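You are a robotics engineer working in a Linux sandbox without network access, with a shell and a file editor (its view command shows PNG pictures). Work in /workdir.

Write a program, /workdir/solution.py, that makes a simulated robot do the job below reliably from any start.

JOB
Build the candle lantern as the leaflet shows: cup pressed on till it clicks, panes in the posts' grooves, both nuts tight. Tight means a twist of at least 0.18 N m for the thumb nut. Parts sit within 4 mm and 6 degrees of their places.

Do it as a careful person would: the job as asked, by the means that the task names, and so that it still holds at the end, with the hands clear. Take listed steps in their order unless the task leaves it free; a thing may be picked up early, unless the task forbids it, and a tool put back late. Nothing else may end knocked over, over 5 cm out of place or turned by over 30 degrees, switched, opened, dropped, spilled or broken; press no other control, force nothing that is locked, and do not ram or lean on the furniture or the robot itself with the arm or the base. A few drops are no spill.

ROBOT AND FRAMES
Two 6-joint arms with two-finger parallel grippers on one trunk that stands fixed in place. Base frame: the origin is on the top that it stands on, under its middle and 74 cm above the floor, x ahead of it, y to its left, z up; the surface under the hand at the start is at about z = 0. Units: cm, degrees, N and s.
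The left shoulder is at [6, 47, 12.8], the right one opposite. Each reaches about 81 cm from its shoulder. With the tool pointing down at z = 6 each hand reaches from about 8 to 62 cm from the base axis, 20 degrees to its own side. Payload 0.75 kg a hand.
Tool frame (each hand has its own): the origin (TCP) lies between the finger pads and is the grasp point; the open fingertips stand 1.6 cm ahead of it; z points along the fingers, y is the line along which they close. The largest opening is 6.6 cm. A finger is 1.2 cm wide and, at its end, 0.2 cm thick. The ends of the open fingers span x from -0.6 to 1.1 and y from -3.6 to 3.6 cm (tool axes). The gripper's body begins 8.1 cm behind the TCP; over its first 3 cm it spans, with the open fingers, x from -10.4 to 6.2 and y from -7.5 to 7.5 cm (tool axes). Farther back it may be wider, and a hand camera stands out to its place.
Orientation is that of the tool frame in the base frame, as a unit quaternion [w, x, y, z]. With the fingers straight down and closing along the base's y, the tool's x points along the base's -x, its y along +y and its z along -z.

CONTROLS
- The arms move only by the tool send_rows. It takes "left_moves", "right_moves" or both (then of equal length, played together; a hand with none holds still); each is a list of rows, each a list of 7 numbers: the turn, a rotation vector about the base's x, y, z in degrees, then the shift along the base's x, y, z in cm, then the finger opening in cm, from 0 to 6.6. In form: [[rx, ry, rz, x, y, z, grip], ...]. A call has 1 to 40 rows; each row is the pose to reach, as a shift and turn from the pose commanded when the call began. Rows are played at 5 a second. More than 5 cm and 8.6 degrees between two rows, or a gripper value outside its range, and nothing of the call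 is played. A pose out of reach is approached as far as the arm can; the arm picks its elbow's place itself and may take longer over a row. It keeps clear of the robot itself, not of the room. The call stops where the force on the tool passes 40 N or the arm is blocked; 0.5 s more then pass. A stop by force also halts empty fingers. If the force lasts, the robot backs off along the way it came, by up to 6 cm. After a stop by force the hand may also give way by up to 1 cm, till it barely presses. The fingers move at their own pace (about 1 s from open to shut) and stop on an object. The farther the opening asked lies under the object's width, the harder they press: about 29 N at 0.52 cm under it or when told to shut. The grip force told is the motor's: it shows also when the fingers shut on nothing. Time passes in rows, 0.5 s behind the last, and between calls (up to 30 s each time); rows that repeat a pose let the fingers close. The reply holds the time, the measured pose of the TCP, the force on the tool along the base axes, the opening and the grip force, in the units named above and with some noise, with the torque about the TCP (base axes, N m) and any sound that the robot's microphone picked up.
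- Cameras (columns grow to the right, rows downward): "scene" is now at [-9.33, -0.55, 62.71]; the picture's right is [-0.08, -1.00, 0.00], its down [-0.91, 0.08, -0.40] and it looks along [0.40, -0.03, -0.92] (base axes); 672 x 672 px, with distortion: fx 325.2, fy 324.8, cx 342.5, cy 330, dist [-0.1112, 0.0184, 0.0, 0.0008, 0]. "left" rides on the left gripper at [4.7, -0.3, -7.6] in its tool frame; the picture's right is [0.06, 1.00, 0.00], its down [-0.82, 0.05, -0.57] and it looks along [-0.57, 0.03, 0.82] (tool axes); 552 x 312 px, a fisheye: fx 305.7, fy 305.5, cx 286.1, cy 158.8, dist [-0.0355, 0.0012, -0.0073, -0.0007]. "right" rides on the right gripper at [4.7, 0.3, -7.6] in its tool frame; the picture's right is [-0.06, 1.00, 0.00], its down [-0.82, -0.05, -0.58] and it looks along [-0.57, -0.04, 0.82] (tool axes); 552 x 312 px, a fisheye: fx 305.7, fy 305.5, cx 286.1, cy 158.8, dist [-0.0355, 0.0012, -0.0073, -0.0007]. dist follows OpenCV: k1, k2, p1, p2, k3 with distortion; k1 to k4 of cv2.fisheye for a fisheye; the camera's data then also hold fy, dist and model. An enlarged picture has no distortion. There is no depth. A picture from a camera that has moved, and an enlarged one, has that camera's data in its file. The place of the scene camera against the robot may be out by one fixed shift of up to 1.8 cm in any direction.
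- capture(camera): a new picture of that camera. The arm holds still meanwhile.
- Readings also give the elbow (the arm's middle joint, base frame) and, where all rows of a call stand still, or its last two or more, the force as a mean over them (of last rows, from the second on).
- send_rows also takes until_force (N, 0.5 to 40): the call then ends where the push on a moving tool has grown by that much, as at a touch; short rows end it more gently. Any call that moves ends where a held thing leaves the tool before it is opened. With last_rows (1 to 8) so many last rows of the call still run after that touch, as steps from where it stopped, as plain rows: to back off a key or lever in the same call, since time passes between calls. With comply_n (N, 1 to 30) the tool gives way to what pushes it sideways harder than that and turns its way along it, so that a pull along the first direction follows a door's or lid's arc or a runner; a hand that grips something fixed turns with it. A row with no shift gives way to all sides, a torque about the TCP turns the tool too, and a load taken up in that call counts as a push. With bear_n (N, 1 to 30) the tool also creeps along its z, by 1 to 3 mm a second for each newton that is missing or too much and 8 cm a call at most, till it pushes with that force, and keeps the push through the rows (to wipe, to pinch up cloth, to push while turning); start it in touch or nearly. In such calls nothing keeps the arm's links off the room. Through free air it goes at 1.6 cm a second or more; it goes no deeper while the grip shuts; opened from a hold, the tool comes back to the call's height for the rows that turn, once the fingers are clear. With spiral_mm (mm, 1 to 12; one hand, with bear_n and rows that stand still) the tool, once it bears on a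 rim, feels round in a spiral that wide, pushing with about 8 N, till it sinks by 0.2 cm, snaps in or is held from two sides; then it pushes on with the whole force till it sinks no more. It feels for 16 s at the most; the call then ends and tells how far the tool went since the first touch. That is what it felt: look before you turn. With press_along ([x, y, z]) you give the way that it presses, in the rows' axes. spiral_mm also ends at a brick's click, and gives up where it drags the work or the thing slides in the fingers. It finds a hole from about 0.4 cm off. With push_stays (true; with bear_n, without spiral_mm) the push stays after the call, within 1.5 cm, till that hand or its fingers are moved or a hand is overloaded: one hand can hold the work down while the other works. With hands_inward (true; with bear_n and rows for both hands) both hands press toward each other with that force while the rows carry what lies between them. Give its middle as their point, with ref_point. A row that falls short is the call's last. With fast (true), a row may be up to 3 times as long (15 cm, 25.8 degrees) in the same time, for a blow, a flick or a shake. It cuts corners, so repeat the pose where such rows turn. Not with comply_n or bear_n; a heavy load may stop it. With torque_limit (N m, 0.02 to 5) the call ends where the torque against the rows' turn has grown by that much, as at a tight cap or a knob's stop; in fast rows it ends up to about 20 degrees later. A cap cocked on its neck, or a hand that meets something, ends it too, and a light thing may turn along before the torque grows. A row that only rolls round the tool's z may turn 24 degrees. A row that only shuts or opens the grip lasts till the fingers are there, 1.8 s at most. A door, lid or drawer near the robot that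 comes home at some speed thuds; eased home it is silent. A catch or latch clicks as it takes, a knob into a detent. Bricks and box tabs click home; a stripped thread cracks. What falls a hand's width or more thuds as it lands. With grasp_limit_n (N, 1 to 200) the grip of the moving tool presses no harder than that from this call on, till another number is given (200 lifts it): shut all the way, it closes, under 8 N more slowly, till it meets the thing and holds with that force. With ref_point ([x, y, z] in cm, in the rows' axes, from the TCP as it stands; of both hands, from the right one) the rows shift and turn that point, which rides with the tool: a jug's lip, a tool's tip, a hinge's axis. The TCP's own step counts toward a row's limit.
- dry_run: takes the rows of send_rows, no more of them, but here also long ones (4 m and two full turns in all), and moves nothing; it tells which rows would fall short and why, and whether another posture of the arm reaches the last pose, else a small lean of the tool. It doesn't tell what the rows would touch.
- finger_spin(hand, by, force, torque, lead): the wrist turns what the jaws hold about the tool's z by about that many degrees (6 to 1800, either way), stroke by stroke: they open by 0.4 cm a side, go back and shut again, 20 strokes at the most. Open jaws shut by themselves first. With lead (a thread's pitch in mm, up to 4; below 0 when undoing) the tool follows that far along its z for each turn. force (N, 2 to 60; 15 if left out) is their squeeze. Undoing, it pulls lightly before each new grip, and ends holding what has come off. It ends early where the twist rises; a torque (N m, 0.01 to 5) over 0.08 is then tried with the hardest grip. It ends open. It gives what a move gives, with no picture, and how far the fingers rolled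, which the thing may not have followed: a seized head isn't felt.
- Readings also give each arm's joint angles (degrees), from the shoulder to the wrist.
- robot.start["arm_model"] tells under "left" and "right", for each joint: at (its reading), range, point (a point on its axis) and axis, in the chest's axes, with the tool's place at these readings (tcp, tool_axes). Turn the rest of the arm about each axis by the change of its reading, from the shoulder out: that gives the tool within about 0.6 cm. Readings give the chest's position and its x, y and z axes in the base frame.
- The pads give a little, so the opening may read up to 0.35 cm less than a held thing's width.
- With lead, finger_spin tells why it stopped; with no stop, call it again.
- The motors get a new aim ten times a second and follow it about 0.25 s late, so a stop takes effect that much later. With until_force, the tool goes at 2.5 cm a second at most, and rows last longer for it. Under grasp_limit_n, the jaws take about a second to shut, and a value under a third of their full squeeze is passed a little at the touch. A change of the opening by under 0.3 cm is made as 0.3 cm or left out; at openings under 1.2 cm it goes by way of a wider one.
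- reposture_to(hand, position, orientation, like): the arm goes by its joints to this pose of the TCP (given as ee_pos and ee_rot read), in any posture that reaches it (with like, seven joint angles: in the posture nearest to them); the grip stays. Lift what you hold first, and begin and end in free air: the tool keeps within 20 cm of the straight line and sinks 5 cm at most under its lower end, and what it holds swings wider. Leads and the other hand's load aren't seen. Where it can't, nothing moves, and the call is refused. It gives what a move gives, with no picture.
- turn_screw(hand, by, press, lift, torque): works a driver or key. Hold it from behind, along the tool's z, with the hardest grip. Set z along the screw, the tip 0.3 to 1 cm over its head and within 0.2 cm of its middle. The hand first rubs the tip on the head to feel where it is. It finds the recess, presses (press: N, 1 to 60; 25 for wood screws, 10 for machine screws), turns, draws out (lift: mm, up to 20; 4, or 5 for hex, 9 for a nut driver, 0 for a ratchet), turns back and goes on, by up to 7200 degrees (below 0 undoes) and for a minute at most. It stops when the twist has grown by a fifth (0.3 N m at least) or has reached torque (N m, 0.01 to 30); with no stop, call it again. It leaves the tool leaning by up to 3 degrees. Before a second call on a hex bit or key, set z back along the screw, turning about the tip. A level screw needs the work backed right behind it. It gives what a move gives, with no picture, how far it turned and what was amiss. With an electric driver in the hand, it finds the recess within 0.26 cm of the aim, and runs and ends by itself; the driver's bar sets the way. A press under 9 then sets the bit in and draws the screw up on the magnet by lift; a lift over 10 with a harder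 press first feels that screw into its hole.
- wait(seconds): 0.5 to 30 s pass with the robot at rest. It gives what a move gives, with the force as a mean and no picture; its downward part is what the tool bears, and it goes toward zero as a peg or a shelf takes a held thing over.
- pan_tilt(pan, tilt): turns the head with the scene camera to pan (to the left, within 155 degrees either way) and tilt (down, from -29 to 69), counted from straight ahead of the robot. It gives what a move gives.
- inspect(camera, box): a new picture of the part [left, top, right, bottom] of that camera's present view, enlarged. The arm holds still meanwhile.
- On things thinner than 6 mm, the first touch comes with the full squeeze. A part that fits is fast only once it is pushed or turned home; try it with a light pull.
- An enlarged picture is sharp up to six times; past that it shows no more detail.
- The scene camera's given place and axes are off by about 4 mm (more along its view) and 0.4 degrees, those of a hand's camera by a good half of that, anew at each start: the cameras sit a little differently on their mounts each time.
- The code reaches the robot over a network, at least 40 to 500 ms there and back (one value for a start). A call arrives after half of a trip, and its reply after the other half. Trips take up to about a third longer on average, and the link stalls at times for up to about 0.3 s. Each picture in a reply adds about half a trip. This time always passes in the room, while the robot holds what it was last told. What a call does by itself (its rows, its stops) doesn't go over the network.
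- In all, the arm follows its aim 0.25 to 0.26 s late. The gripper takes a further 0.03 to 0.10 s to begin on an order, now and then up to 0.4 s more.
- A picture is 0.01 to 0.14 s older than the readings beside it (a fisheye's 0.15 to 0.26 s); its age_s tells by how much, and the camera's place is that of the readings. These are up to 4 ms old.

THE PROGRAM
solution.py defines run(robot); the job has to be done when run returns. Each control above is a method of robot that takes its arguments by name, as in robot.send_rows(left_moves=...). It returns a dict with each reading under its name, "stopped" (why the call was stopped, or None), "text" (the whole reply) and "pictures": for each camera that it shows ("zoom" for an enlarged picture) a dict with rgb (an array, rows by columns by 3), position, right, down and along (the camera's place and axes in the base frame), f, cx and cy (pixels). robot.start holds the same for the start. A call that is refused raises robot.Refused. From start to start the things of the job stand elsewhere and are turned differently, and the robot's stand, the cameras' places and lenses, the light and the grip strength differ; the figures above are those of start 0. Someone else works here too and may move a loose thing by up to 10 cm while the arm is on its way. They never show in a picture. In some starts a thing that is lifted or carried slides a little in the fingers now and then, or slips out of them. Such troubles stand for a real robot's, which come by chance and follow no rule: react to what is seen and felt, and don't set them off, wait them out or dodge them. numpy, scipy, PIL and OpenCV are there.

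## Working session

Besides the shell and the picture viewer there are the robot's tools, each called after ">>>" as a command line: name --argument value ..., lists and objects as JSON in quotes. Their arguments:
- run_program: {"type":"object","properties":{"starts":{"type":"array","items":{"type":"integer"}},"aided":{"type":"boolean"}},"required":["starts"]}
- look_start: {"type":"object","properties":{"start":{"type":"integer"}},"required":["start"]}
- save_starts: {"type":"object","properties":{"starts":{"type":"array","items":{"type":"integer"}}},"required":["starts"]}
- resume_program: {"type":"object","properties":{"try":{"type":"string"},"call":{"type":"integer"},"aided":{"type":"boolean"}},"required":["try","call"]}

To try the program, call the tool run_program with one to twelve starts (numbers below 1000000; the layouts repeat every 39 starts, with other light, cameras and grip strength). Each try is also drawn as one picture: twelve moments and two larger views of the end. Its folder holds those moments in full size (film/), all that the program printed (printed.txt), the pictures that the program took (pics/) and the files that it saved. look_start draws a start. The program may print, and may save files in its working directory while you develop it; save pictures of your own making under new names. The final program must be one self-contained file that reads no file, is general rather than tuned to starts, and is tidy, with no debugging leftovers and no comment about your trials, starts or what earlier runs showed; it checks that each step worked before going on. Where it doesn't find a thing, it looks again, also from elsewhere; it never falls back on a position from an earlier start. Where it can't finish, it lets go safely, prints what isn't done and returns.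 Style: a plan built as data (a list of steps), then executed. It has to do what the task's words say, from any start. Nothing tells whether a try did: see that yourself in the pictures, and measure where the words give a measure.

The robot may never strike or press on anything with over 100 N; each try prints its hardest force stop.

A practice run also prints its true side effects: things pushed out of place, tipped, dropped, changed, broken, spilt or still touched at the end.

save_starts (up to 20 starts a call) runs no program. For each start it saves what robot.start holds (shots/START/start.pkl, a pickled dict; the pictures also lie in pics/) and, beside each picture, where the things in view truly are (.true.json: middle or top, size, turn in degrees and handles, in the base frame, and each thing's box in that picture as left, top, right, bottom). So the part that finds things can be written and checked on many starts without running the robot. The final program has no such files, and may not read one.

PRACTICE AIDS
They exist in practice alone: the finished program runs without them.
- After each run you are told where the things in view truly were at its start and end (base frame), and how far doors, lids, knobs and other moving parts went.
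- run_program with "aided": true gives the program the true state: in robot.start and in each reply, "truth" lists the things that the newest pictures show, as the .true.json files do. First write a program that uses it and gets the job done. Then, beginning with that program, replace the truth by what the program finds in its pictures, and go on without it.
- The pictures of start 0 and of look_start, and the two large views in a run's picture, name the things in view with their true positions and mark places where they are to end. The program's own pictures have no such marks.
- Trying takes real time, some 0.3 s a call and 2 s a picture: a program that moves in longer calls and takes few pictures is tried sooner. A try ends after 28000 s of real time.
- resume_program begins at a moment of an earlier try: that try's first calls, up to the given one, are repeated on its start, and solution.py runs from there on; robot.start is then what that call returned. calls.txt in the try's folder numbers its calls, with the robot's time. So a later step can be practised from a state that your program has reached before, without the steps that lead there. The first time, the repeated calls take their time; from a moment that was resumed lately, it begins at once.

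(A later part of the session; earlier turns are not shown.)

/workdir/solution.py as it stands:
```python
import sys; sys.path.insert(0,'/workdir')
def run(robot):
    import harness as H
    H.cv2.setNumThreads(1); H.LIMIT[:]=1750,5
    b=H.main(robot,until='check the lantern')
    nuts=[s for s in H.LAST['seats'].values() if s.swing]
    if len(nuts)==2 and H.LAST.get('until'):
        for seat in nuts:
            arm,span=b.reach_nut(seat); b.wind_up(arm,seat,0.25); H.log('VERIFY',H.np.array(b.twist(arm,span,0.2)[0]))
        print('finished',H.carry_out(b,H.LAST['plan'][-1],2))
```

>>> run_program --starts '[164,165,166,167,168,169,170,171,172,173,174,175]' --aided true

```text
start 164: the program ran to its end; ended at 1696 s after 987 calls; force stops 0; side effects: none; picture: runs/082_start164/film.png
truly, at the start (base frame, cm): lantern base middle [41.4, 2.2, 9.5], turned -98.0 degrees; beeswax candle middle [30.4, -26.3, 3.5], turned 69.0 degrees; corner post middle [42.5, 35.4, 8.5], turned -90.0 degrees; glass pane middle [40.5, -19.4, 7.0], turned 0.0 degrees; corner post middle [42.5, 29.8, 8.5], turned 0.0 degrees; glass pane middle [40.5, -24.4, 7.0], turned 0.0 degrees; corner post middle [42.5, 24.2, 8.5], turned -90.0 degrees; glass pane middle [40.5, -29.6, 7.0], turned 0.0 degrees; corner post middle [42.5, 18.6, 8.5], turned 180.0 degrees; glass pane middle [40.5, -34.4, 7.0], turned 0.0 degrees; top frame middle [13.2, 23.2, 0.8], turned 71.0 degrees; copper hood middle [6.1, -22.1, 2.8], turned 36.0 degrees; strap handle middle [23.8, -19.6, 3.8], turned -93.0 degrees; candle cup middle [24.4, -0.4, 1.7], turned -106.0 degrees; thumb nut middle [31.3, -15.7, 0.8], turned -24.0 degrees; thumb nut middle [48.0, -22.0, 0.8],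 turned -43.0 degrees
truly, at the end (base frame, cm): lantern base middle [17.3, -4.2, 9.5], turned -138.0 degrees; beeswax candle middle [17.3, -4.2, 7.1], turned 103.0 degrees; corner post middle [24.1, -4.6, 8.7], turned 133.0 degrees; glass pane middle [13.8, -7.4, 8.7], turned 132.0 degrees; corner post middle [17.0, -11.0, 8.7], turned 42.0 degrees; glass pane middle [20.5, -7.8, 8.7], turned 42.0 degrees; corner post middle [10.6, -3.9, 8.7], turned -48.0 degrees; glass pane middle [14.0, -0.6, 8.7], turned 43.0 degrees; corner post middle [17.6, 2.6, 8.7], turned -138.0 degrees; glass pane middle [20.9, -0.9, 8.7], turned 132.0 degrees; top frame middle [17.3, -4.2, 16.0], turned 42.0 degrees; copper hood middle [17.2, -4.2, 18.8], turned -48.0 degrees; strap handle middle [17.3, -4.4, 20.6], turned -138.0 degrees; candle cup middle [17.3, -4.2, 3.9], turned -124.0 degrees; thumb nut middle [23.6, 1.5, 17.9], turned 104.0 degrees; thumb nut middle [11.1, -10.0, 17.9], turned -141.0 degrees
finished True

start 165: the program ran to its end; ended at 2238 s after 1073 calls; force stops 0; side effects: none; picture: runs/082_start165/film.png
truly, at the start (base frame, cm): lantern base middle [37.6, 9.2, 9.5], turned -95.0 degrees; beeswax candle middle [23.2, 15.1, 3.5], turned -57.0 degrees; corner post middle [47.5, 45.4, 8.5], turned -90.0 degrees; glass pane middle [45.5, -9.4, 7.0], turned 0.0 degrees; corner post middle [47.5, 39.8, 8.5], turned 0.0 degrees; glass pane middle [45.5, -14.4, 7.0], turned 0.0 degrees; corner post middle [47.5, 34.2, 8.5], turned -90.0 degrees; glass pane middle [45.5, -19.6, 7.0], turned 0.0 degrees; corner post middle [47.5, 28.6, 8.5], turned 180.0 degrees; glass pane middle [45.5, -24.4, 7.0], turned 0.0 degrees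; top frame middle [22.6, 29.6, 0.8], turned 175.0 degrees; copper hood middle [30.7, -15.8, 2.8], turned 91.0 degrees; strap handle middle [7.3, -13.2, 3.8], turned -6.0 degrees; candle cup middle [12.8, 10.2, 1.7], turned -124.0 degrees; thumb nut middle [50.4, -1.3, 0.8], turned 175.0 degrees; thumb nut middle [21.8, -20.2, 0.8], turned 23.0 degrees
truly, at the end (base frame, cm): lantern base middle [14.7, -2.8, 9.5], turned -141.0 degrees; beeswax candle middle [14.7, -2.8, 7.1], turned -90.0 degrees; corner post middle [7.9, -2.1, 8.7], turned -51.0 degrees; glass pane middle [10.9, -5.7, 8.7], turned 129.0 degrees; corner post middle [15.4, 3.9, 8.7], turned -140.0 degrees; glass pane middle [17.6, -6.5, 8.7], turned 39.0 degrees; corner post middle [13.9, -9.6, 8.7], turned 38.0 degrees; glass pane middle [11.6, 1.0, 8.7], turned 39.0 degrees; corner post middle [21.4, -3.5, 8.7], turned 128.0 degrees; glass pane middle [18.4, 0.3, 8.7], turned 129.0 degrees; top frame middle [14.7, -2.8, 16.0], turned 39.0 degrees; copper hood middle [14.7, -2.8, 18.8], turned 129.0 degrees; strap handle middle [14.7, -2.7, 20.6], turned -142.0 degrees; candle cup middle [14.7, -2.8, 3.9], turned -144.0 degrees; thumb nut middle [8.0, -8.2, 17.9], turned -149.0 degrees; thumb nut middle [21.3, 2.5, 17.9], turned 154.0 degrees
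run nut 2 down: the nut or the base is not where it should be
finished True

start 166: the program ran to its end; ended at 1840 s after 1100 calls; force stops 0; side effects: none; picture: runs/082_start166/film.png
truly, at the start (base frame, cm): lantern base middle [26.9, 5.8, 9.5], turned -163.0 degrees; beeswax candle middle [19.5, -25.1, 3.5], turned 160.0 degrees; corner post middle [47.5, 35.4, 8.5], turned -90.0 degrees; glass pane middle [45.5, -19.4, 7.0], turned 0.0 degrees; corner post middle [47.5, 29.8, 8.5], turned 0.0 degrees; glass pane middle [45.5, -24.4, 7.0], turned 0.0 degrees; corner post middle [47.5, 24.2, 8.5], turned -90.0 degrees; glass pane middle [45.5, -29.6, 7.0], turned 0.0 degrees; corner post middle [47.5, 18.6, 8.5], turned 180.0 degrees; glass pane middle [45.5, -34.4, 7.0], turned 0.0 degrees; top frame middle [25.1, 36.8, 0.8], turned 55.0 degrees; copper hood middle [31.4, -23.6, 2.8], turned -161.0 degrees; strap handle middle [55.8, -25.5, 3.8], turned -90.0 degrees; candle cup middle [48.4, 2.8, 1.7], turned -167.0 degrees; thumb nut middle [22.8, -30.6, 0.8], turned 29.0 degrees; thumb nut middle [41.5, -12.6, 0.8], turned 129.0 degrees
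truly, at the end (base frame, cm): lantern base middle [18.1, -6.7, 9.5], turned -156.0 degrees; beeswax candle middle [18.2, -6.6, 7.1], turned 169.0 degrees; corner post middle [24.5, -9.1, 8.7], turned 114.0 degrees; glass pane middle [13.8, -8.6, 8.7], turned 114.0 degrees; corner post middle [15.7, -13.0, 8.7], turned 24.0 degrees; glass pane middle [20.2, -10.9, 8.7], turned 24.0 degrees; corner post middle [11.8, -4.3, 8.7], turned -66.0 degrees; glass pane middle [16.1, -2.2, 8.7], turned 24.0 degrees; corner post middle [20.5, -0.3, 8.7], turned -156.0 degrees; glass pane middle [22.4, -4.6, 8.7], turned 115.0 degrees; top frame middle [18.1, -6.7, 16.0], turned -156.0 degrees; copper hood middle [18.2, -6.7, 18.8], turned -156.0 degrees; strap handle middle [18.2, -6.7, 20.6], turned -156.0 degrees; candle cup middle [18.1, -6.7, 3.9], turned 66.0 degrees; thumb nut middle [25.9, -3.2, 17.9], turned 65.0 degrees; thumb nut middle [10.4, -10.2, 17.9], turned -60.0 degrees
finished True

start 167: the program ran to its end; ended at 2014 s after 1039 calls; force stops 0; side effects: none; picture: runs/082_start167/film.png
truly, at the start (base frame, cm): lantern base middle [46.0, -2.7, 9.5], turned -114.0 degrees; beeswax candle middle [22.6, -26.3, 3.5], turned 9.0 degrees; corner post middle [47.5, 35.4, 8.5], turned -90.0 degrees; glass pane middle [45.5, -19.4, 7.0], turned 0.0 degrees; corner post middle [47.5, 29.8, 8.5], turned 0.0 degrees; glass pane middle [45.5, -24.4, 7.0], turned 0.0 degrees; corner post middle [47.5, 24.2, 8.5], turned -90.0 degrees; glass pane middle [45.5, -29.6, 7.0], turned 0.0 degrees; corner post middle [47.5, 18.6, 8.5], turned 180.0 degrees; glass pane middle [45.5, -34.4, 7.0], turned 0.0 degrees; top frame middle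 [25.9, 28.9, 0.8], turned -74.0 degrees; copper hood middle [18.7, -1.3, 2.8], turned 105.0 degrees; strap handle middle [46.3, -45.3, 3.8], turned 167.0 degrees; candle cup middle [41.0, 16.8, 1.7], turned -16.0 degrees; thumb nut middle [30.1, -15.5, 0.8], turned -128.0 degrees; thumb nut middle [57.2, -21.2, 0.8], turned 1.0 degrees
truly, at the end (base frame, cm): lantern base middle [16.2, -5.7, 9.5], turned -136.0 degrees; beeswax candle middle [16.3, -5.8, 7.1], turned -36.0 degrees; corner post middle [16.4, 1.1, 8.7], turned -136.0 degrees; glass pane middle [12.8, -9.1, 8.7], turned 135.0 degrees; corner post middle [16.1, -12.5, 8.7], turned 44.0 degrees; glass pane middle [19.6, -9.2, 8.7], turned 44.0 degrees; corner post middle [9.4, -5.6, 8.7], turned -47.0 degrees; glass pane middle [13.0, -2.2, 8.7], turned 44.0 degrees; corner post middle [23.0, -5.9, 8.7], turned 134.0 degrees; glass pane middle [19.7, -2.5, 8.7], turned 134.0 degrees; top frame middle [16.3, -5.8, 16.0], turned -136.0 degrees; copper hood middle [16.3, -5.8, 18.8], turned 134.0 degrees; strap handle middle [16.2, -5.8, 20.6], turned -136.0 degrees; candle cup middle [16.2, -5.7, 3.9], turned -1.0 degrees; thumb nut middle [22.3, 0.2, 17.9], turned -41.0 degrees; thumb nut middle [10.1, -11.6, 17.9], turned -75.0 degrees
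finished True

start 168: the program ran to its end; ended at 1998 s after 1122 calls; force stops 0; side effects: none; picture: runs/082_start168/film.png
truly, at the start (base frame, cm): lantern base middle [45.1, 6.5, 9.5], turned 92.0 degrees; beeswax candle middle [31.2, 6.3, 3.5], turned 87.0 degrees; corner post middle [47.5, 45.4, 8.5], turned -90.0 degrees; glass pane middle [45.5, -9.4, 7.0], turned 0.0 degrees; corner post middle [47.5, 39.8, 8.5], turned 0.0 degrees; glass pane middle [45.5, -14.4, 7.0], turned 0.0 degrees; corner post middle [47.5, 34.2, 8.5], turned -90.0 degrees; glass pane middle [45.5, -19.6, 7.0], turned 0.0 degrees; corner post middle [47.5, 28.6, 8.5], turned 180.0 degrees; glass pane middle [45.5, -24.4, 7.0], turned 0.0 degrees; top frame middle [32.8, 35.4, 0.8], turned 81.0 degrees; copper hood middle [26.6, -1.8, 2.8], turned -171.0 degrees; strap handle middle [54.6, -21.1, 3.8], turned -95.0 degrees; candle cup middle [30.5, 17.9, 1.7], turned -3.0 degrees; thumb nut middle [32.5, -26.1, 0.8], turned -161.0 degrees; thumb nut middle [16.2, -24.7, 0.8], turned 143.0 degrees
truly, at the end (base frame, cm): lantern base middle [17.4, -3.6, 9.5], turned -135.0 degrees; beeswax candle middle [17.3, -3.6, 7.1], turned -93.0 degrees; corner post middle [24.2, -3.6, 8.7], turned 135.0 degrees; glass pane middle [14.0, -7.0, 8.7], turned 135.0 degrees; corner post middle [17.3, -10.4, 8.7], turned 45.0 degrees; glass pane middle [20.8, -7.1, 8.7], turned 45.0 degrees; corner post middle [10.6, -3.6, 8.7], turned -45.0 degrees; glass pane middle [14.0, -0.1, 8.7], turned 45.0 degrees; corner post middle [17.4, 3.2, 8.7], turned -135.0 degrees; glass pane middle [20.8, -0.1, 8.7], turned 135.0 degrees; top frame middle [17.4,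 -3.7, 16.0], turned 45.0 degrees; copper hood middle [17.4, -3.7, 18.8], turned -136.0 degrees; strap handle middle [17.4, -3.6, 20.6], turned -135.0 degrees; candle cup middle [17.4, -3.6, 3.9], turned 132.0 degrees; thumb nut middle [23.4, 2.4, 17.9], turned 136.0 degrees; thumb nut middle [11.3, -9.6, 17.9], turned 91.0 degrees
finished True

start 169: the program ran to its end; ended at 2181 s after 1089 calls; force stops 0; side effects: none; picture: runs/082_start169/film.png
truly, at the start (base frame, cm): lantern base middle [42.0, 5.3, 9.5], turned 59.0 degrees; beeswax candle middle [38.1, 34.1, 3.5], turned 36.0 degrees; corner post middle [42.5, 45.4, 8.5], turned -90.0 degrees; glass pane middle [40.5, -9.4, 7.0], turned 0.0 degrees; corner post middle [42.5, 39.8, 8.5], turned 0.0 degrees; glass pane middle [40.5, -14.4, 7.0], turned 0.0 degrees; corner post middle [42.5, 34.2, 8.5], turned -90.0 degrees; glass pane middle [40.5, -19.6, 7.0], turned 0.0 degrees; corner post middle [42.5, 28.6, 8.5], turned 180.0 degrees; glass pane middle [40.5, -24.4, 7.0], turned 0.0 degrees; top frame middle [24.3, 42.7, 0.8], turned 87.0 degrees; copper hood middle [10.3, -11.0, 2.8], turned -142.0 degrees; strap handle middle [26.4, -31.6, 3.8], turned 1.0 degrees; candle cup middle [25.7, -2.2, 1.7], turned -93.0 degrees; thumb nut middle [19.6, 4.4, 0.8], turned -51.0 degrees; thumb nut middle [31.0, -19.9, 0.8], turned 89.0 degrees
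truly, at the end (base frame, cm): lantern base middle [16.1, -5.9, 9.5], turned 45.0 degrees; beeswax candle middle [16.0, -5.9, 7.1], turned 141.0 degrees; corner post middle [22.9, -5.9, 8.7], turned 135.0 degrees; glass pane middle [12.6, -9.3, 8.7], turned 135.0 degrees; corner post middle [16.0, -12.7, 8.7], turned 45.0 degrees; glass pane middle [19.6, -9.3, 8.7], turned 45.0 degrees; corner post middle [9.3, -5.9, 8.7], turned -45.0 degrees; glass pane middle [12.7, -2.5, 8.7], turned 45.0 degrees; corner post middle [16.1, 0.9, 8.7], turned -136.0 degrees; glass pane middle [19.4, -2.6, 8.7], turned 135.0 degrees; top frame middle [16.0, -6.0, 16.0], turned -135.0 degrees; copper hood middle [16.0, -6.0, 18.8], turned -135.0 degrees; strap handle middle [16.1, -5.9, 20.6], turned 44.0 degrees; candle cup middle [16.1, -5.9, 3.9], turned -123.0 degrees; thumb nut middle [22.1, 0.1, 17.9], turned 20.0 degrees; thumb nut middle [10.0, -11.9, 17.9], turned 43.0 degrees
put the top frame on: the frame is not where it was
finished True

start 170: the program ran to its end; ended at 1822 s after 1081 calls; force stops 0; side effects: none; picture: runs/082_start170/film.png
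truly, at the start (base frame, cm): lantern base middle [46.4, 2.4, 9.5], turned 67.0 degrees; beeswax candle middle [17.0, -12.5, 3.5], turned 42.0 degrees; corner post middle [47.5, 35.4, 8.5], turned -90.0 degrees; glass pane middle [45.5, -19.4, 7.0], turned 0.0 degrees; corner post middle [47.5, 29.8, 8.5], turned 0.0 degrees; glass pane middle [45.5, -24.4, 7.0], turned 0.0 degrees; corner post middle [47.5, 24.2, 8.5], turned -90.0 degrees; glass pane middle [45.5, -29.6, 7.0], turned 0.0 degrees; corner post middle [47.5, 18.6, 8.5], turned 180.0 degrees; glass pane middle [45.5, -34.4, 7.0], turned 0.0 degrees; top frame middle [24.2, 30.1, 0.8], turned -44.0 degrees; copper hood middle [25.4, -28.8, 2.8], turned 88.0 degrees; strap handle middle [36.3, -45.9, 3.8], turned 179.0 degrees; candle cup middle [17.3, 10.2, 1.7], turned -54.0 degrees; thumb nut middle [31.7, -38.1, 0.8], turned 70.0 degrees; thumb nut middle [62.8, -18.4, 0.8], turned 119.0 degrees
truly, at the end (base frame, cm): lantern base middle [18.6, -6.8, 9.5], turned 29.0 degrees; beeswax candle middle [18.6, -6.7, 7.1], turned 27.0 degrees; corner post middle [25.1, -8.6, 8.7], turned 119.0 degrees; glass pane middle [14.4, -9.1, 8.7], turned 119.0 degrees; corner post middle [16.8, -13.4, 8.7], turned 30.0 degrees; glass pane middle [21.0, -10.9, 8.7], turned 29.0 degrees; corner post middle [12.1, -5.0, 8.7], turned -61.0 degrees; glass pane middle [16.3, -2.5, 8.7], turned 30.0 degrees; corner post middle [20.5, -0.3, 8.7], turned -151.0 degrees; glass pane middle [22.8, -4.5, 8.7], turned 119.0 degrees; top frame middle [18.6, -6.9, 16.0], turned -151.0 degrees; copper hood middle [18.5, -6.9, 18.8], turned 119.0 degrees; strap handle middle [18.6, -7.0, 20.6], turned -151.0 degrees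; candle cup middle [18.6, -6.8, 3.9], turned -101.0 degrees; thumb nut middle [26.0, -2.7, 17.9], turned 155.0 degrees; thumb nut middle [11.2, -11.0, 17.8], turned -21.0 degrees
finished True

start 171: the program ran to its end; ended at 2190 s after 1147 calls; force stops 0; side effects: none; picture: runs/082_start171/film.png
truly, at the start (base frame, cm): lantern base middle [43.1, 9.0, 9.5], turned 100.0 degrees; beeswax candle middle [9.5, -16.7, 3.5], turned -107.0 degrees; corner post middle [42.5, 40.4, 8.5], turned -90.0 degrees; glass pane middle [40.5, -14.4, 7.0], turned 0.0 degrees; corner post middle [42.5, 34.8, 8.5], turned 0.0 degrees; glass pane middle [40.5, -19.4, 7.0], turned 0.0 degrees; corner post middle [42.5, 29.2, 8.5], turned -90.0 degrees; glass pane middle [40.5, -24.6, 7.0], turned 0.0 degrees; corner post middle [42.5, 23.6, 8.5], turned 180.0 degrees; glass pane middle [40.5, -29.4, 7.0], turned 0.0 degrees; top frame middle [19.0, 22.0, 0.8], turned 4.0 degrees; copper hood middle [22.6, -33.7, 2.8], turned -89.0 degrees; strap handle middle [17.7, 1.7, 3.8], turned -116.0 degrees; candle cup middle [34.1, 44.4, 1.7], turned -50.0 degrees; thumb nut middle [50.3, -17.1, 0.8], turned 63.0 degrees; thumb nut middle [30.0, -8.1, 0.8], turned -29.0 degrees
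truly, at the end (base frame, cm): lantern base middle [16.2, -6.5, 9.5], turned 43.0 degrees; beeswax candle middle [16.2, -6.5, 7.1], turned 156.0 degrees; corner post middle [16.3, 0.2, 8.7], turned -137.0 degrees; glass pane middle [12.7, -9.9, 8.7], turned 134.0 degrees; corner post middle [16.0, -13.4, 8.7], turned 44.0 degrees; glass pane middle [19.4, -10.1, 8.7], turned 43.0 degrees; corner post middle [9.4, -6.4, 8.7], turned -47.0 degrees; glass pane middle [12.8, -3.0, 8.7], turned 43.0 degrees; corner post middle [23.0, -6.7, 8.7], turned 133.0 degrees; glass pane middle [19.6, -3.2, 8.7], turned 133.0 degrees; top frame middle [16.2, -6.6, 16.0], turned -137.0 degrees; copper hood middle [16.3, -6.6, 18.8], turned -47.0 degrees; strap handle middle [16.1, -6.6, 20.6], turned -136.0 degrees; candle cup middle [16.2, -6.5, 3.9], turned -98.0 degrees; thumb nut middle [22.3, -0.7, 17.9], turned 46.0 degrees; thumb nut middle [10.0, -12.4, 17.9], turned 25.0 degrees
press the cup on: the cup is not where it was
put the candle in: a move was cut short
finished True

start 172: the program ran to its end; ended at 2072 s after 1039 calls; force stops 0; side effects: none; picture: runs/082_start172/film.png
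truly, at the start (base frame, cm): lantern base middle [45.1, 4.7, 9.5], turned -2.0 degrees; beeswax candle middle [17.8, -18.8, 3.5], turned -112.0 degrees; corner post middle [47.5, 35.4, 8.5], turned -90.0 degrees; glass pane middle [45.5, -19.4, 7.0], turned 0.0 degrees; corner post middle [47.5, 29.8, 8.5], turned 0.0 degrees; glass pane middle [45.5, -24.4, 7.0], turned 0.0 degrees; corner post middle [47.5, 24.2, 8.5], turned -90.0 degrees; glass pane middle [45.5, -29.6, 7.0], turned 0.0 degrees; corner post middle [47.5, 18.6, 8.5], turned 180.0 degrees; glass pane middle [45.5, -34.4, 7.0], turned 0.0 degrees; top frame middle [19.4, 28.3, 0.8], turned -76.0 degrees; copper hood middle [26.1, -7.5, 2.8], turned -4.0 degrees; strap handle middle [28.3, -47.3, 3.8], turned -81.0 degrees; candle cup middle [15.5, 6.5, 1.7], turned 75.0 degrees; thumb nut middle [62.5, -29.2, 0.8], turned -74.0 degrees; thumb nut middle [47.8, -11.2, 0.8], turned 163.0 degrees
truly, at the end (base frame, cm): lantern base middle [18.2, -5.9, 9.5], turned 28.0 degrees; beeswax candle middle [18.2, -5.9, 7.1], turned -114.0 degrees; corner post middle [24.7, -7.9, 8.7], turned 118.0 degrees; glass pane middle [14.0, -8.1, 8.7], turned 118.0 degrees; corner post middle [16.2, -12.4, 8.7], turned 28.0 degrees; glass pane middle [20.6, -10.2, 8.7], turned 28.0 degrees; corner post middle [11.7, -3.9, 8.7], turned -62.0 degrees; glass pane middle [15.9, -1.6, 8.7], turned 28.0 degrees; corner post middle [20.2, 0.6, 8.7], turned -152.0 degrees; glass pane middle [22.4, -3.6, 8.7], turned 118.0 degrees; top frame middle [18.2, -6.0, 16.0], turned -152.0 degrees; copper hood middle [18.2, -5.9, 18.8], turned 28.0 degrees; strap handle middle [18.2, -6.1, 20.6], turned 28.0 degrees;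 candle cup middle [18.2, -5.9, 3.9], turned 134.0 degrees; thumb nut middle [10.7, -9.9, 17.9], turned -46.0 degrees; thumb nut middle [25.7, -1.9, 17.9], turned -132.0 degrees
finished True

start 173: the program ran to its end; ended at 1854 s after 1058 calls; force stops 0; side effects: none; picture: runs/082_start173/film.png
truly, at the start (base frame, cm): lantern base middle [40.8, 2.9, 9.5], turned -77.0 degrees; beeswax candle middle [25.6, -25.7, 3.5], turned -102.0 degrees; corner post middle [47.5, 35.4, 8.5], turned -90.0 degrees; glass pane middle [45.5, -19.4, 7.0], turned 0.0 degrees; corner post middle [47.5, 29.8, 8.5], turned 0.0 degrees; glass pane middle [45.5, -24.4, 7.0], turned 0.0 degrees; corner post middle [47.5, 24.2, 8.5], turned -90.0 degrees; glass pane middle [45.5, -29.6, 7.0], turned 0.0 degrees; corner post middle [47.5, 18.6, 8.5], turned 180.0 degrees; glass pane middle [45.5, -34.4, 7.0], turned 0.0 degrees; top frame middle [24.3, 28.4, 0.8], turned 110.0 degrees; copper hood middle [28.2, -17.5, 2.8], turned 76.0 degrees; strap handle middle [33.3, -49.1, 3.8], turned 5.0 degrees; candle cup middle [24.9, 11.0, 1.7], turned -98.0 degrees; thumb nut middle [34.9, -33.1, 0.8], turned -15.0 degrees; thumb nut middle [24.1, -3.4, 0.8], turned -64.0 degrees
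truly, at the end (base frame, cm): lantern base middle [15.9, -5.6, 9.5], turned -136.0 degrees; beeswax candle middle [16.0, -5.5, 7.1], turned -58.0 degrees; corner post middle [22.7, -5.7, 8.7], turned 134.0 degrees; glass pane middle [12.5, -8.8, 8.7], turned 134.0 degrees; corner post middle [15.8, -12.4, 8.7], turned 43.0 degrees; glass pane middle [19.4, -9.0, 8.7], turned 44.0 degrees; corner post middle [9.2, -5.5, 8.7], turned -46.0 degrees; glass pane middle [12.6, -2.1, 8.7], turned 45.0 degrees; corner post middle [16.1, 1.2, 8.7], turned -136.0 degrees; glass pane middle [19.4, -2.2, 8.7], turned 134.0 degrees; top frame middle [16.0, -5.5, 16.0], turned 44.0 degrees; copper hood middle [16.0, -5.4, 18.8], turned 134.0 degrees; strap handle middle [15.9, -5.7, 20.6], turned 44.0 degrees; candle cup middle [15.9, -5.6, 3.9], turned -145.0 degrees; thumb nut middle [22.1, 0.3, 17.9], turned -34.0 degrees; thumb nut middle [9.8, -11.5, 17.9], turned -127.0 degrees
slide pane 4 in: the pane does not sit right
finished True

start 174: the program ran to its end; ended at 2167 s after 1233 calls; force stops 0; side effects: none; picture: runs/082_start174/film.png
truly, at the start (base frame, cm): lantern base middle [43.2, 4.8, 9.5], turned -13.0 degrees; beeswax candle middle [21.4, 0.6, 3.5], turned 129.0 degrees; corner post middle [47.5, 35.4, 8.5], turned -90.0 degrees; glass pane middle [45.5, -19.4, 7.0], turned 0.0 degrees; corner post middle [47.5, 29.8, 8.5], turned 0.0 degrees; glass pane middle [45.5, -24.4, 7.0], turned 0.0 degrees; corner post middle [47.5, 24.2, 8.5], turned -90.0 degrees; glass pane middle [45.5, -29.6, 7.0], turned 0.0 degrees; corner post middle [47.5, 18.6, 8.5], turned 180.0 degrees; glass pane middle [45.5, -34.4, 7.0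], turned 0.0 degrees; top frame middle [20.8, 27.6, 0.8], turned 133.0 degrees; copper hood middle [41.9, -46.9, 2.8], turned 175.0 degrees; strap handle middle [26.2, -29.7, 3.8], turned 112.0 degrees; candle cup middle [50.2, -9.6, 1.7], turned 41.0 degrees; thumb nut middle [14.7, 2.1, 0.8], turned 159.0 degrees; thumb nut middle [29.3, -43.9, 0.8], turned 179.0 degrees
truly, at the end (base frame, cm): lantern base middle [17.9, -4.3, 9.5], turned 41.0 degrees; beeswax candle middle [17.9, -4.4, 7.1], turned -160.0 degrees; corner post middle [24.7, -4.8, 8.7], turned 132.0 degrees; glass pane middle [14.4, -7.5, 8.7], turned 131.0 degrees; corner post middle [17.5, -11.1, 8.7], turned 42.0 degrees; glass pane middle [21.0, -8.0, 8.7], turned 41.0 degrees; corner post middle [11.2, -3.9, 8.7], turned -48.0 degrees; glass pane middle [14.7, -0.6, 8.7], turned 42.0 degrees; corner post middle [18.3, 2.5, 8.7], turned -141.0 degrees; glass pane middle [21.5, -1.1, 8.7], turned 132.0 degrees; top frame middle [17.9, -4.4, 16.0], turned 42.0 degrees; copper hood middle [17.8, -4.4, 18.8], turned -138.0 degrees; strap handle middle [17.9, -4.4, 20.6], turned 41.0 degrees; candle cup middle [17.9, -4.3, 3.9], turned 63.0 degrees; thumb nut middle [11.5, -9.9, 17.9], turned -97.0 degrees; thumb nut middle [24.3, 1.3, 17.9], turned -81.0 degrees
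slide pane 4 in: the pane does not sit right
set nut 2 on its rod: the nut does not go in
finished True

start 175: the program ran to its end; ended at 1845 s after 1094 calls; force stops 0; side effects: none; picture: runs/082_start175/film.png
truly, at the start (base frame, cm): lantern base middle [31.8, 0.8, 9.5], turned -32.0 degrees; beeswax candle middle [9.5, -8.8, 3.5], turned -150.0 degrees; corner post middle [37.5, 35.4, 8.5], turned -90.0 degrees; glass pane middle [35.5, -19.4, 7.0], turned 0.0 degrees; corner post middle [37.5, 29.8, 8.5], turned 0.0 degrees; glass pane middle [35.5, -24.4, 7.0], turned 0.0 degrees; corner post middle [37.5, 24.2, 8.5], turned -90.0 degrees; glass pane middle [35.5, -29.6, 7.0], turned 0.0 degrees; corner post middle [37.5, 18.6, 8.5], turned 180.0 degrees; glass pane middle [35.5, -34.4, 7.0], turned 0.0 degrees; top frame middle [16.4, 29.7, 0.8], turned 17.0 degrees; copper hood middle [0.0, -31.3, 2.8], turned 12.0 degrees; strap handle middle [24.6, -38.9, 3.8], turned -92.0 degrees; candle cup middle [13.6, 1.3, 1.7], turned -180.0 degrees; thumb nut middle [44.5, -31.0, 0.8], turned 140.0 degrees; thumb nut middle [24.9, -20.7, 0.8], turned 99.0 degrees
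truly, at the end (base frame, cm): lantern base middle [18.8, -7.8, 9.5], turned 30.0 degrees; beeswax candle middle [18.7, -7.8, 7.1], turned -151.0 degrees; corner post middle [25.3, -9.5, 8.7], turned 121.0 degrees; glass pane middle [14.6, -10.3, 8.7], turned 120.0 degrees; corner post middle [17.0, -14.4, 8.7], turned 30.0 degrees; glass pane middle [21.2, -12.0, 8.7], turned 30.0 degrees; corner post middle [12.2, -6.0, 8.7], turned -60.0 degrees; glass pane middle [16.3, -3.6, 8.7], turned 30.0 degrees; corner post middle [20.5, -1.2, 8.7], turned -151.0 degrees; glass pane middle [22.9, -5.4, 8.7], turned 121.0 degrees; top frame middle [18.7, -7.8, 16.0], turned -150.0 degrees; copper hood middle [18.7, -7.9, 18.8], turned -60.0 degrees; strap handle middle [18.7, -7.9, 20.6], turned -150.0 degrees; candle cup middle [18.8, -7.8, 3.9], turned -120.0 degrees; thumb nut middle [26.1, -3.5, 17.9], turned -116.0 degrees; thumb nut middle [11.4, -12.1, 17.9], turned 10.0 degrees
slide pane 1 in: a corner of the pane has caught
finished True
```

```bash
cd /workdir; grep VERIFY runs/082_*/log.txt | cut -c6-120; python3 - <<'EOF'
import re,glob,collections
q=collections.defaultdict(list)
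for f in sorted(glob.glob('/workdir/runs/082_*/log.txt')):
    for l in open(f):
        if 'AUDIT' in l:
            for n,a,b in re.findall(r'(\w+) ([\d.]+)/(\d+)',l):
                if int(b)>25: q[n].append((float(a),f[18:26],l.split()[0]))
for n,v in q.items(): print(n,len(v),sorted(v)[:3])
EOF
grep -h "EXTRA\|STOPPED" runs/082_*/log.txt | grep -v "snap" | cut -c1-200 | head -20
```

```text
082_start164/log.txt:[963 1648s] VERIFY [0.07 0.28]
082_start164/log.txt:[980 1682s] VERIFY [0.1  0.26]
082_start165/log.txt:[1050 2182s] VERIFY [0.34]
082_start165/log.txt:[1066 2221s] VERIFY [0.35]
082_start166/log.txt:[1074 1794s] VERIFY [0.31]
082_start166/log.txt:[1094 1827s] VERIFY [0.14 0.23]
082_start167/log.txt:[1014 1962s] VERIFY [0.27]
082_start167/log.txt:[1033 2000s] VERIFY [0.09 0.3 ]
082_start168/log.txt:[1098 1947s] VERIFY [0.11 0.09 0.2 ]
082_start168/log.txt:[1115 1982s] VERIFY [0.35]
082_start169/log.txt:[1065 2130s] VERIFY [0.22]
082_start169/log.txt:[1083 2166s] VERIFY [0.19 0.21]
082_start170/log.txt:[1057 1777s] VERIFY [0.35]
082_start170/log.txt:[1075 1809s] VERIFY [0.26]
082_start171/log.txt:[1122 2139s] VERIFY [0.25]
082_start171/log.txt:[1142 2177s] VERIFY [0.25]
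082_start172/log.txt:[1010 2009s] VERIFY [0.08 0.11 0.13 0.14]
082_start172/log.txt:[1033 2057s] VERIFY [0.3]
082_start173/log.txt:[1030 1799s] VERIFY [0.29]
082_start173/log.txt:[1052 1841s] VERIFY [0.29]
082_start174/log.txt:[1208 2115s] VERIFY [0.24]
082_start174/log.txt:[1226 2152s] VERIFY [0.33]
082_start175/log.txt:[1074 1807s] VERIFY [0.31]
082_start175/log.txt:[1089 1834s] VERIFY [0.31]
base 85 [(0.66, 'start165', '[897'), (0.74, 'start165', '[921'), (0.76, 'start165', '[1073')]
cup 48 [(0.51, 'start168', '[667'), (0.52, 'start164', '[566'), (0.52, 'start170', '[556')]
candle 42 [(0.61, 'start173', '[347'), (0.61, 'start173', '[581'), (0.62, 'start173', '[586')]
post 230 [(0.53, 'start165', '[897'), (0.55, 'start165', '[1073'), (0.56, 'start165', '[921')]
pane 82 [(0.23, 'start173', '[581'), (0.39, 'start174', '[665'), (0.46, 'start174', '[665')]
frame 37 [(0.88, 'start165', '[671'), (0.88, 'start167', '[1039'), (0.88, 'start171', '[1147')]
hood 37 [(0.8, 'start171', '[986'), (0.81, 'start171', '[1147'), (0.81, 'start171', '[801')]
strap 37 [(0.46, 'start165', '[897'), (0.46, 'start165', '[921'), (0.48, 'start164', '[861')]
nut 50 [(0.8, 'start165', '[897'), (0.8, 'start174', '[1074'), (0.81, 'start164', '[861')]
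[136 267s] STOPPED stopped in row 21 (right hand): the held thing left the tool; the commanded pose is now the measured one
[136 267s] EXTRA ['stopped in row 21 (right hand): the held thing left the tool; the commanded pose is now the measured one'] ["right joints allow a turn about the tool's z of", 'stopped in row 21 (ri
[1022 1717s] STOPPED stopped in row 4 (left hand): the held thing left the tool; the commanded pose is now the measured one
[1022 1717s] EXTRA ['stopped in row 4 (left hand): the held thing left the tool; the commanded pose is now the measured one'] ["right joints allow a turn about the tool's z of", 'stopped in row 4 (lef
```

```bash
cd /workdir; for s in 165 171 173 174 175; do echo "--- $s"; grep -v "still " runs/082_start$s/log.txt | grep -B5 -A7 "PRINT" | cut -c1-235; done
```

```text
--- 165
[878 1783s] screw nut 2 0.27 80
[888 1818s] look r FAIL nut 0.11/118 base 0.13/167 frame 0.12/317 hood 0.18/113 | hand [0. 0. 0. 0. 0. 0.] | nut [0. 0. 0. 0. 0. 0.] | base [0. 0. 0. 0. 0. 0.] 0.9s
[888 1818s] look - FAIL base 0.34/222 frame 0.77/274 hood 0.46/191 strap 0.41/265 | hand  | base [0. 0. 0. 0. 0. 0.] 0.7s
[888 1818s] look r FAIL nut 0.13/109 base 0.13/166 frame 0.12/316 hood 0.20/109 | hand [0. 0. 0. 0. 0. 0.] | nut [0. 0. 0. 0. 0. 0.] | base [0. 0. 0. 0. 0. 0.] 0.8s
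[888 1818s] look - FAIL base 0.34/222 frame 0.77/274 hood 0.46/191 strap 0.41/265 | hand  | base [0. 0. 0. 0. 0. 0.] 0.6s
[888 1818s] PRINT run nut 2 down: the nut or the base is not where it should be
[894 1836s] base 0 0.85 0.7 [14.91 -2.91] 40.0
[894 1836s] base 0 0.81 0.7 [14.9  -2.92] 40.0
[894 1836s] base 0 0.76 0.69 [14.92 -2.92] 39.0
[894 1836s] base 0 0.76 0.7 [14.9  -2.91] 40.0
[897 1843s] AUDIT base 0.66/147 frame 0.89/294 hood 0.85/233 strap 0.46/264 cup 0.00/0 candle 0.00/0 nut 0.87/77 nut 0.80/67 post 0.00/0 post 0.00/0 post 0.53/57 post 0.69/41 pane 0.00/0 pane 0.93/26 pane 0.00/0 pane 0.00/0
[901 1852s] look r OK nut 0.79/76 base 0.69/207 frame 0.85/283 hood 0.82/273 | hand [-0.02  0.02  0.01 -0.08 -0.01  0.03] | nut [-0.    0.04  0.07 -0.3  -0.12  0.06] | base [-0.14  0.01  0.    0.    0.    0.02] 1.0s
[907 1865s] screw nut 2 0.2 80
--- 171
[51 112s]    map pane (40.65 -19.56 0.50 y-0.2 l0.0)
[51 112s]    map pane (40.67 -14.56 0.50 y-0.2 l0.0)
[51 112s] WAY cup left 1.5
[54 120s] look l OK cup 0.82/131 | hand [ 0.06  0.01  0.14 -0.04 -0.16  0.08] | cup [ 0.03 -0.01 -0.    0.   -0.    0.  ] 0.1s
[56 122s] look l FAIL cup 0.01/163 | hand [0. 0. 0. 0. 0. 0.] | cup [0. 0. 0. 0. 0. 0.] 0.1s
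[56 122s] PRINT press the cup on: the cup is not where it was
[59 129s] cup 0 1.0 0.64 [30.42 38.22] -0.0
[59 129s] cup 0 0.85 0.55 [30.22 37.87] -0.0
[59 129s] cup 0 0.79 0.58 [30.11 38.03] 0.0
[60 129s]    close cup 0 0.75 [30.51 38.26]
[61 129s]    close cup 0 0.75 [30.5  38.25]
[61 129s] cup 114 0.99 0.55 [29.77 39.63] 14.0
[61 129s] cup 114 0.97 0.59 [28.92 37.07] 120.0
--
[124 230s] SHIFT strap right 0.8 [18.  2.] [ 30. -42.]
[127 247s] look r OK strap 0.92/58 | hand [-0.01 -0.01 -0.05 -0.03 -0.03 -0.01] | strap [ 0.04 -0.03  0.    0.    0.   -0.14] 0.1s
[130 252s] look r OK strap 0.93/62 | hand [ 0.    0.01 -0.04  0.   -0.   -0.01] | strap [-0.02 -0.02  0.    0.   -0.   -0.01] 0.1s
[136 267s] STOPPED stopped in row 21 (right hand): the held thing left the tool; the commanded pose is now the measured one
[136 267s] EXTRA ['stopped in row 21 (right hand): the held thing left the tool; the commanded pose is now the measured one'] ["right joints allow a turn about the tool's z of", 'stopped in row 21 (right hand)']
[136 267s] PRINT put the candle in: a move was cut short
[140 273s] hood 0 1.0 0.85 [ 20.97 -31.21] 12.0
[141 273s]    close hood 0 0.83 [ 20.97 -31.19]
[141 273s] hood 120 0.92 0.43 [ 19.64 -28.69] -19.0
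[141 273s] hood 120 0.91 0.46 [ 19.61 -28.17] 10.0
[141 273s] hood 120 0.85 0.47 [ 19.54 -28.65] -10.0
[142 273s]    close hood 120 0.19 [ 19.83 -28.86]
[143 273s]    close hood 120 0.23 [ 19.7 -28.7]
--- 173
[546 898s] entry 13.0 0.043117566084736936 [ 0.06  0.06 12.59  0.42 -0.13  0.16]
[548 898s] swung 0.06 0.86 [-0.04 -0.04  0.01  0.18 -0.08 -0.02]
[569 930s] seated 0.7566438894880317 [ 0.06  0.32  0.76  0.74 -0.03 -0.02]
[573 934s] look r OK pane 0.86/93 base 0.82/371 cup 0.74/63 candle 0.76/38 | hand [ 0.03  0.03 -0.    0.03  0.07 -0.04] | pane [ 0.   -0.03  0.07 -0.08  0.27  0.01] | base [ 0.    0.01  0.   -0.    0.   -0.01] 0.6s
[573 934s] DONE pane 4 [-0.12  0.1   0.9   0.02  0.53  0.06]
[573 934s] PRINT slide pane 4 in: the pane does not sit right
[581 950s] AUDIT base 0.83/255 cup 0.52/106 candle 0.61/50 post 0.69/211 post 0.71/173 post 0.66/222 post 0.61/261 pane 0.87/95 pane 0.89/105 pane 0.89/107 pane 0.23/100
[583 955s] look r OK pane 0.12/40 candle 0.61/13 post 0.80/87 cup 0.51/25 | hand [-0.03 -0.02  0.02 -0.05 -0.01  0.09] 0.2s
[583 955s] look r OK pane 0.85/127 | hand [ 0.    0.   -0.01  0.01 -0.01 -0.  ] | pane [-0.01 -0.01  0.07  0.08  0.07  0.03] 0.1s
[584 959s] DONE pane 4 [ 0.04  0.05  0.11 -0.02  0.05  0.19]
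[584 959s] ===== check the panes  cpu 68 rss 232 10:52
[586 961s] AUDIT base 0.83/255 cup 0.52/106 candle 0.62/50 post 0.69/211 post 0.71/173 post 0.66/222 post 0.61/261 pane 0.87/95 pane 0.89/105 pane 0.89/107 pane 0.92/88
[586 961s] ===== put the top frame on  cpu 69 rss 232 10:52
--- 174
[632 1034s] entry 13.0 0.059221949980866384 [-0.03  0.13 12.61  0.1   0.29 -0.15]
[634 1034s] swung 0.11 0.83 [-0.01 -0.02  0.09  0.09 -0.21  0.02]
[653 1064s] seated 0.3269183967727397 [0.14 0.21 0.33 0.23 0.03 0.18]
[657 1068s] look r OK pane 0.77/96 base 0.79/389 cup 0.71/54 candle 0.84/37 | hand [ 0.02 -0.02 -0.02  0.03 -0.    0.01] | pane [ 0.01 -0.02  0.04  0.22  0.26  0.02] | base [-0.01 -0.    0.    0.   -0.    0.02] 0.6s
[657 1068s] DONE pane 2 [-0.   -0.    0.39  0.33  0.74  0.15]
[657 1068s] PRINT slide pane 4 in: the pane does not sit right
[665 1084s] AUDIT base 0.79/269 cup 0.57/100 candle 0.83/49 post 0.68/213 post 0.70/173 post 0.68/219 post 0.61/263 pane 0.87/95 pane 0.46/103 pane 0.76/104 pane 0.39/102
[667 1089s] look r OK pane 0.50/38 candle 0.74/13 post 0.76/95 cup 0.54/23 | hand [-0.01  0.01  0.08  0.15  0.04  0.13] 0.2s
[667 1089s] look r OK pane 0.87/137 | hand [-0.    0.   -0.    0.01 -0.01 -0.  ] | pane [-0.01  0.    0.06  0.05  0.04  0.01] 0.1s
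[668 1093s] DONE pane 2 [0.01 0.04 0.12 0.03 0.07 0.  ]
[668 1093s] ===== check the panes  cpu 69 rss 232 10:55
[670 1095s] AUDIT base 0.80/268 cup 0.56/100 candle 0.82/49 post 0.69/213 post 0.70/173 post 0.68/219 post 0.61/263 pane 0.87/95 pane 0.46/103 pane 0.77/104 pane 0.93/99
[670 1095s] ===== put the top frame on  cpu 70 rss 232 10:55
--
[892 1443s] entry 1.9199999999999993 0.5498132516235863 [ 0.03  0.08  2.02 -0.06  0.27  0.11]
[896 1446s] look r OK nut 0.61/93 base 0.89/150 frame 0.80/261 hood 0.85/251 | hand [-0.02  0.01  0.02 -0.    0.   -0.  ] | nut [-0.   -0.    0.01 -0.01  0.01  0.  ] | base [ 0. -0. -0. -0. -0.  0.] 1.1s
[899 1452s] entry 1.9199999999999993 0.5549072935133346 [ 0.08 -0.06  2.02  0.57 -0.14 -0.26]
[904 1457s] look r OK nut 0.61/94 base 0.87/152 frame 0.78/272 hood 0.86/252 | hand [-0.   -0.   -0.01 -0.01  0.02 -0.01] | nut [ 0.    0.01  0.   -0.03  0.03  0.01] | base [-0.    0.   -0.   -0.    0.   -0.01] 1.2s
[906 1462s] entry 1.9199999999999993 0.6256013171927854 [-0.19  0.09  2.1   0.19  0.36 -0.08]
[907 1464s] PRINT set nut 2 on its rod: the nut does not go in
[912 1469s] INHAND nut sunk -0.36 [ 0.09  0.14 -0.05 -5.64  2.05  0.13] 0.6
[915 1473s] look r OK nut 0.62/91 base 0.87/161 frame 0.79/287 hood 0.87/235 | hand [-0.01  0.   -0.01 -0.05  0.05  0.02] | nut [-0.    0.02 -0.05  0.3  -0.17 -0.04] | base [-0. -0. -0. -0.  0. -0.] 1.1s
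[919 1478s] look r OK nut 0.59/91 base 0.87/162 frame 0.78/277 hood 0.89/216 | hand [ 0.01 -0.02  0.01  0.04  0.01 -0.01] | nut [-0.    0.01 -0.   -0.03  0.02  0.  ] | base [-0. -0. -0. -0.  0.  0.] 1.1s
[921 1483s] entry 1.9199999999999993 0.06087026470526524 [ 0.04 -0.15  1.53 -0.17 -0.03 -0.03]
[925 1489s] seated 0.7396545947434753 [ 0.06 -0.02  0.74 -0.29 -0.07  0.01]
[929 1493s] look r OK nut 0.80/96 base 0.90/149 frame 0.79/292 hood 0.84/287 | hand [ 0.03  0.01 -0.03 -0.05 -0.03 -0.  ] | nut [-0.06  0.01 -0.06 -0.02 -0.13  0.06] | base [-0.01  0.02  0.   -0.    0.   -0.09] 1.0s
[929 1493s] DONE nut 2 [-0.   -0.01  0.68 -0.31 -0.2   0.07]
--- 175
[399 662s] look r OK pane 0.83/173 base 0.83/375 cup 0.72/106 candle 0.77/70 | hand [ 0.    0.01  0.    0.03 -0.   -0.  ] | pane [-0.01  0.01 -0.01  0.07  0.09 -0.01] | base [-0.  0. -0. -0. -0. -0.] 0.7s
[403 668s] entry 13.0 0.21189058190903864 [ 0.13 -0.02 12.76  0.59 -0.04  0.15]
[408 673s] look r OK pane 0.47/171 base 0.84/377 cup 0.75/107 candle 0.76/70 | hand [ 0.01 -0.01  0.01 -0.04  0.04  0.03] | pane [-0.02  0.03  0.03  0.9   0.63 -0.11] | base [-0.    0.   -0.   -0.   -0.    0.01] 0.7s
[413 682s] entry 13.0 0.06251047987418445 [ 0.16 -0.04 12.61  0.72 -0.25 -0.04]
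[415 682s] swung 1.08 0.84 [-0.93  0.02  0.04 -0.24 -6.46 -0.15]
[415 682s] PRINT slide pane 1 in: a corner of the pane has caught
[422 690s] INHAND pane sunk -0.18 [-0.96 -0.02 -0.09  0.1  -6.89 -0.01] 0.81
[425 693s] look r OK pane 0.81/160 base 0.86/357 cup 0.73/115 candle 0.76/65 | hand [-0.03 -0.03  0.    0.03  0.02 -0.01] | pane [-0.01  0.01 -0.01  0.01  0.03 -0.  ] | base [-0.01 -0.   -0.   -0.    0.   -0.  ] 0.7s
[429 698s] look r OK pane 0.80/157 base 0.85/362 cup 0.73/117 candle 0.76/67 | hand [ 0.01  0.02  0.    0.02 -0.02 -0.03] | pane [-0.01  0.01 -0.   -0.06 -0.03  0.  ] | base [ 0.  0. -0.  0.  0. -0.] 0.7s
[433 704s] entry 14.5 -0.028480888564402562 [ 0.1  -0.03 14.02 -0.2  -0.19 -0.06]
[438 709s] look r OK pane 0.79/155 base 0.85/372 cup 0.74/121 candle 0.75/68 | hand [-0.01  0.01  0.03  0.04 -0.03 -0.02] | pane [-0.01  0.01 -0.01 -0.09 -0.03  0.02] | base [ 0.    0.   -0.    0.    0.    0.01] 0.7s
[441 714s] entry 13.0 0.4559381785558916 [-0.03  0.   13.01  0.33 -0.25  0.01]
[446 719s] look r OK pane 0.83/156 base 0.85/372 cup 0.75/121 candle 0.74/69 | hand [-0.01 -0.01 -0.01 -0.04 -0.01  0.03] | pane [-0.    0.    0.    0.08  0.05  0.02] | base [-0.   -0.   -0.    0.    0.   -0.01] 0.7s
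```

```bash
cd /workdir && ls && python3 build.py && cp final.py solution.py && wc -l solution.py && grep -n twist runs/082_start172/log.txt | head -60
```

```text
__pycache__
build.py
cal5.pkl
cal5left.pkl
cal5right.pkl
dev.py
dry.py
dry_0.txt
dry_1.txt
dry_2.txt
dry_a.txt
dry_b.txt
dryall.sh
e1.py
e2.py
edit1.py
explib.py
final.py
harness.py
head.txt
kin0.py
layouts.json
mont.py
o.jpg
o1.txt
o2.txt
ov.py
parfit.py
pics
plot.py
runs
shots
sol_dev.py
sol_drop.py
solution.py
src
src_bak1
src_bak2
src_bak3
src_bak4
src_bak5
src_bak6
src_bak7
src_bak8
src_bak9
src_old
start0
t1.py
t10.py
t11.py
t12.py
t13.py
t14.py
t15.py
t16.py
t17.py
t18.py
t19.py
t2.py
t20.py
t21.py
t22.py
t23.py
t24.py
t25.py
t26.py
t27.py
t28.py
t29.py
t3.py
t30.py
t31.py
t32.py
t33.py
t4.py
t40.py
t41.py
t42.py
t43.py
t44.py
t45.py
t46.py
t47.py
t48.py
t49.py
t5.py
t50.py
t6.py
t7.py
t8.py
t9.py
tab.py
tr.py
tt.py
upgrade.py
v1.py
v2.py
x1.py
x_pane.py
3098 lines; long: []
3097 solution.py
317:[910 1808s]    twist 0.23 80 [0.03 0.06 0.05 0.05] w 2.34
318:[917 1822s]    twist 0.28 80 [0.03 0.02 0.03 0.02] w 2.41
319:[927 1840s]    twist 0.28 80 [ 0.02  0.06  0.04 -0.02] w 2.38
320:[936 1856s]    twist 0.28 80 [0.04 0.05 0.06 0.06] w 2.38
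322:[945 1872s]    twist 0.28 80 [0.09 0.16 0.14 0.22] w 2.41
323:[953 1887s]    twist 0.28 60 [0.23 0.22 0.24 0.32] w 2.34
325:[973 1929s]    twist 0.23 70 [0.11 0.09 0.11 0.49] w 2.34
327:[990 1966s]    twist 0.23 40 [0.12 0.38] w 2.38
330:[1009 2006s]    twist 0.2 70 [0.08 0.11 0.13 0.14] w 2.34
333:[1032 2055s]    twist 0.2 20 [0.3] w 2.41
```

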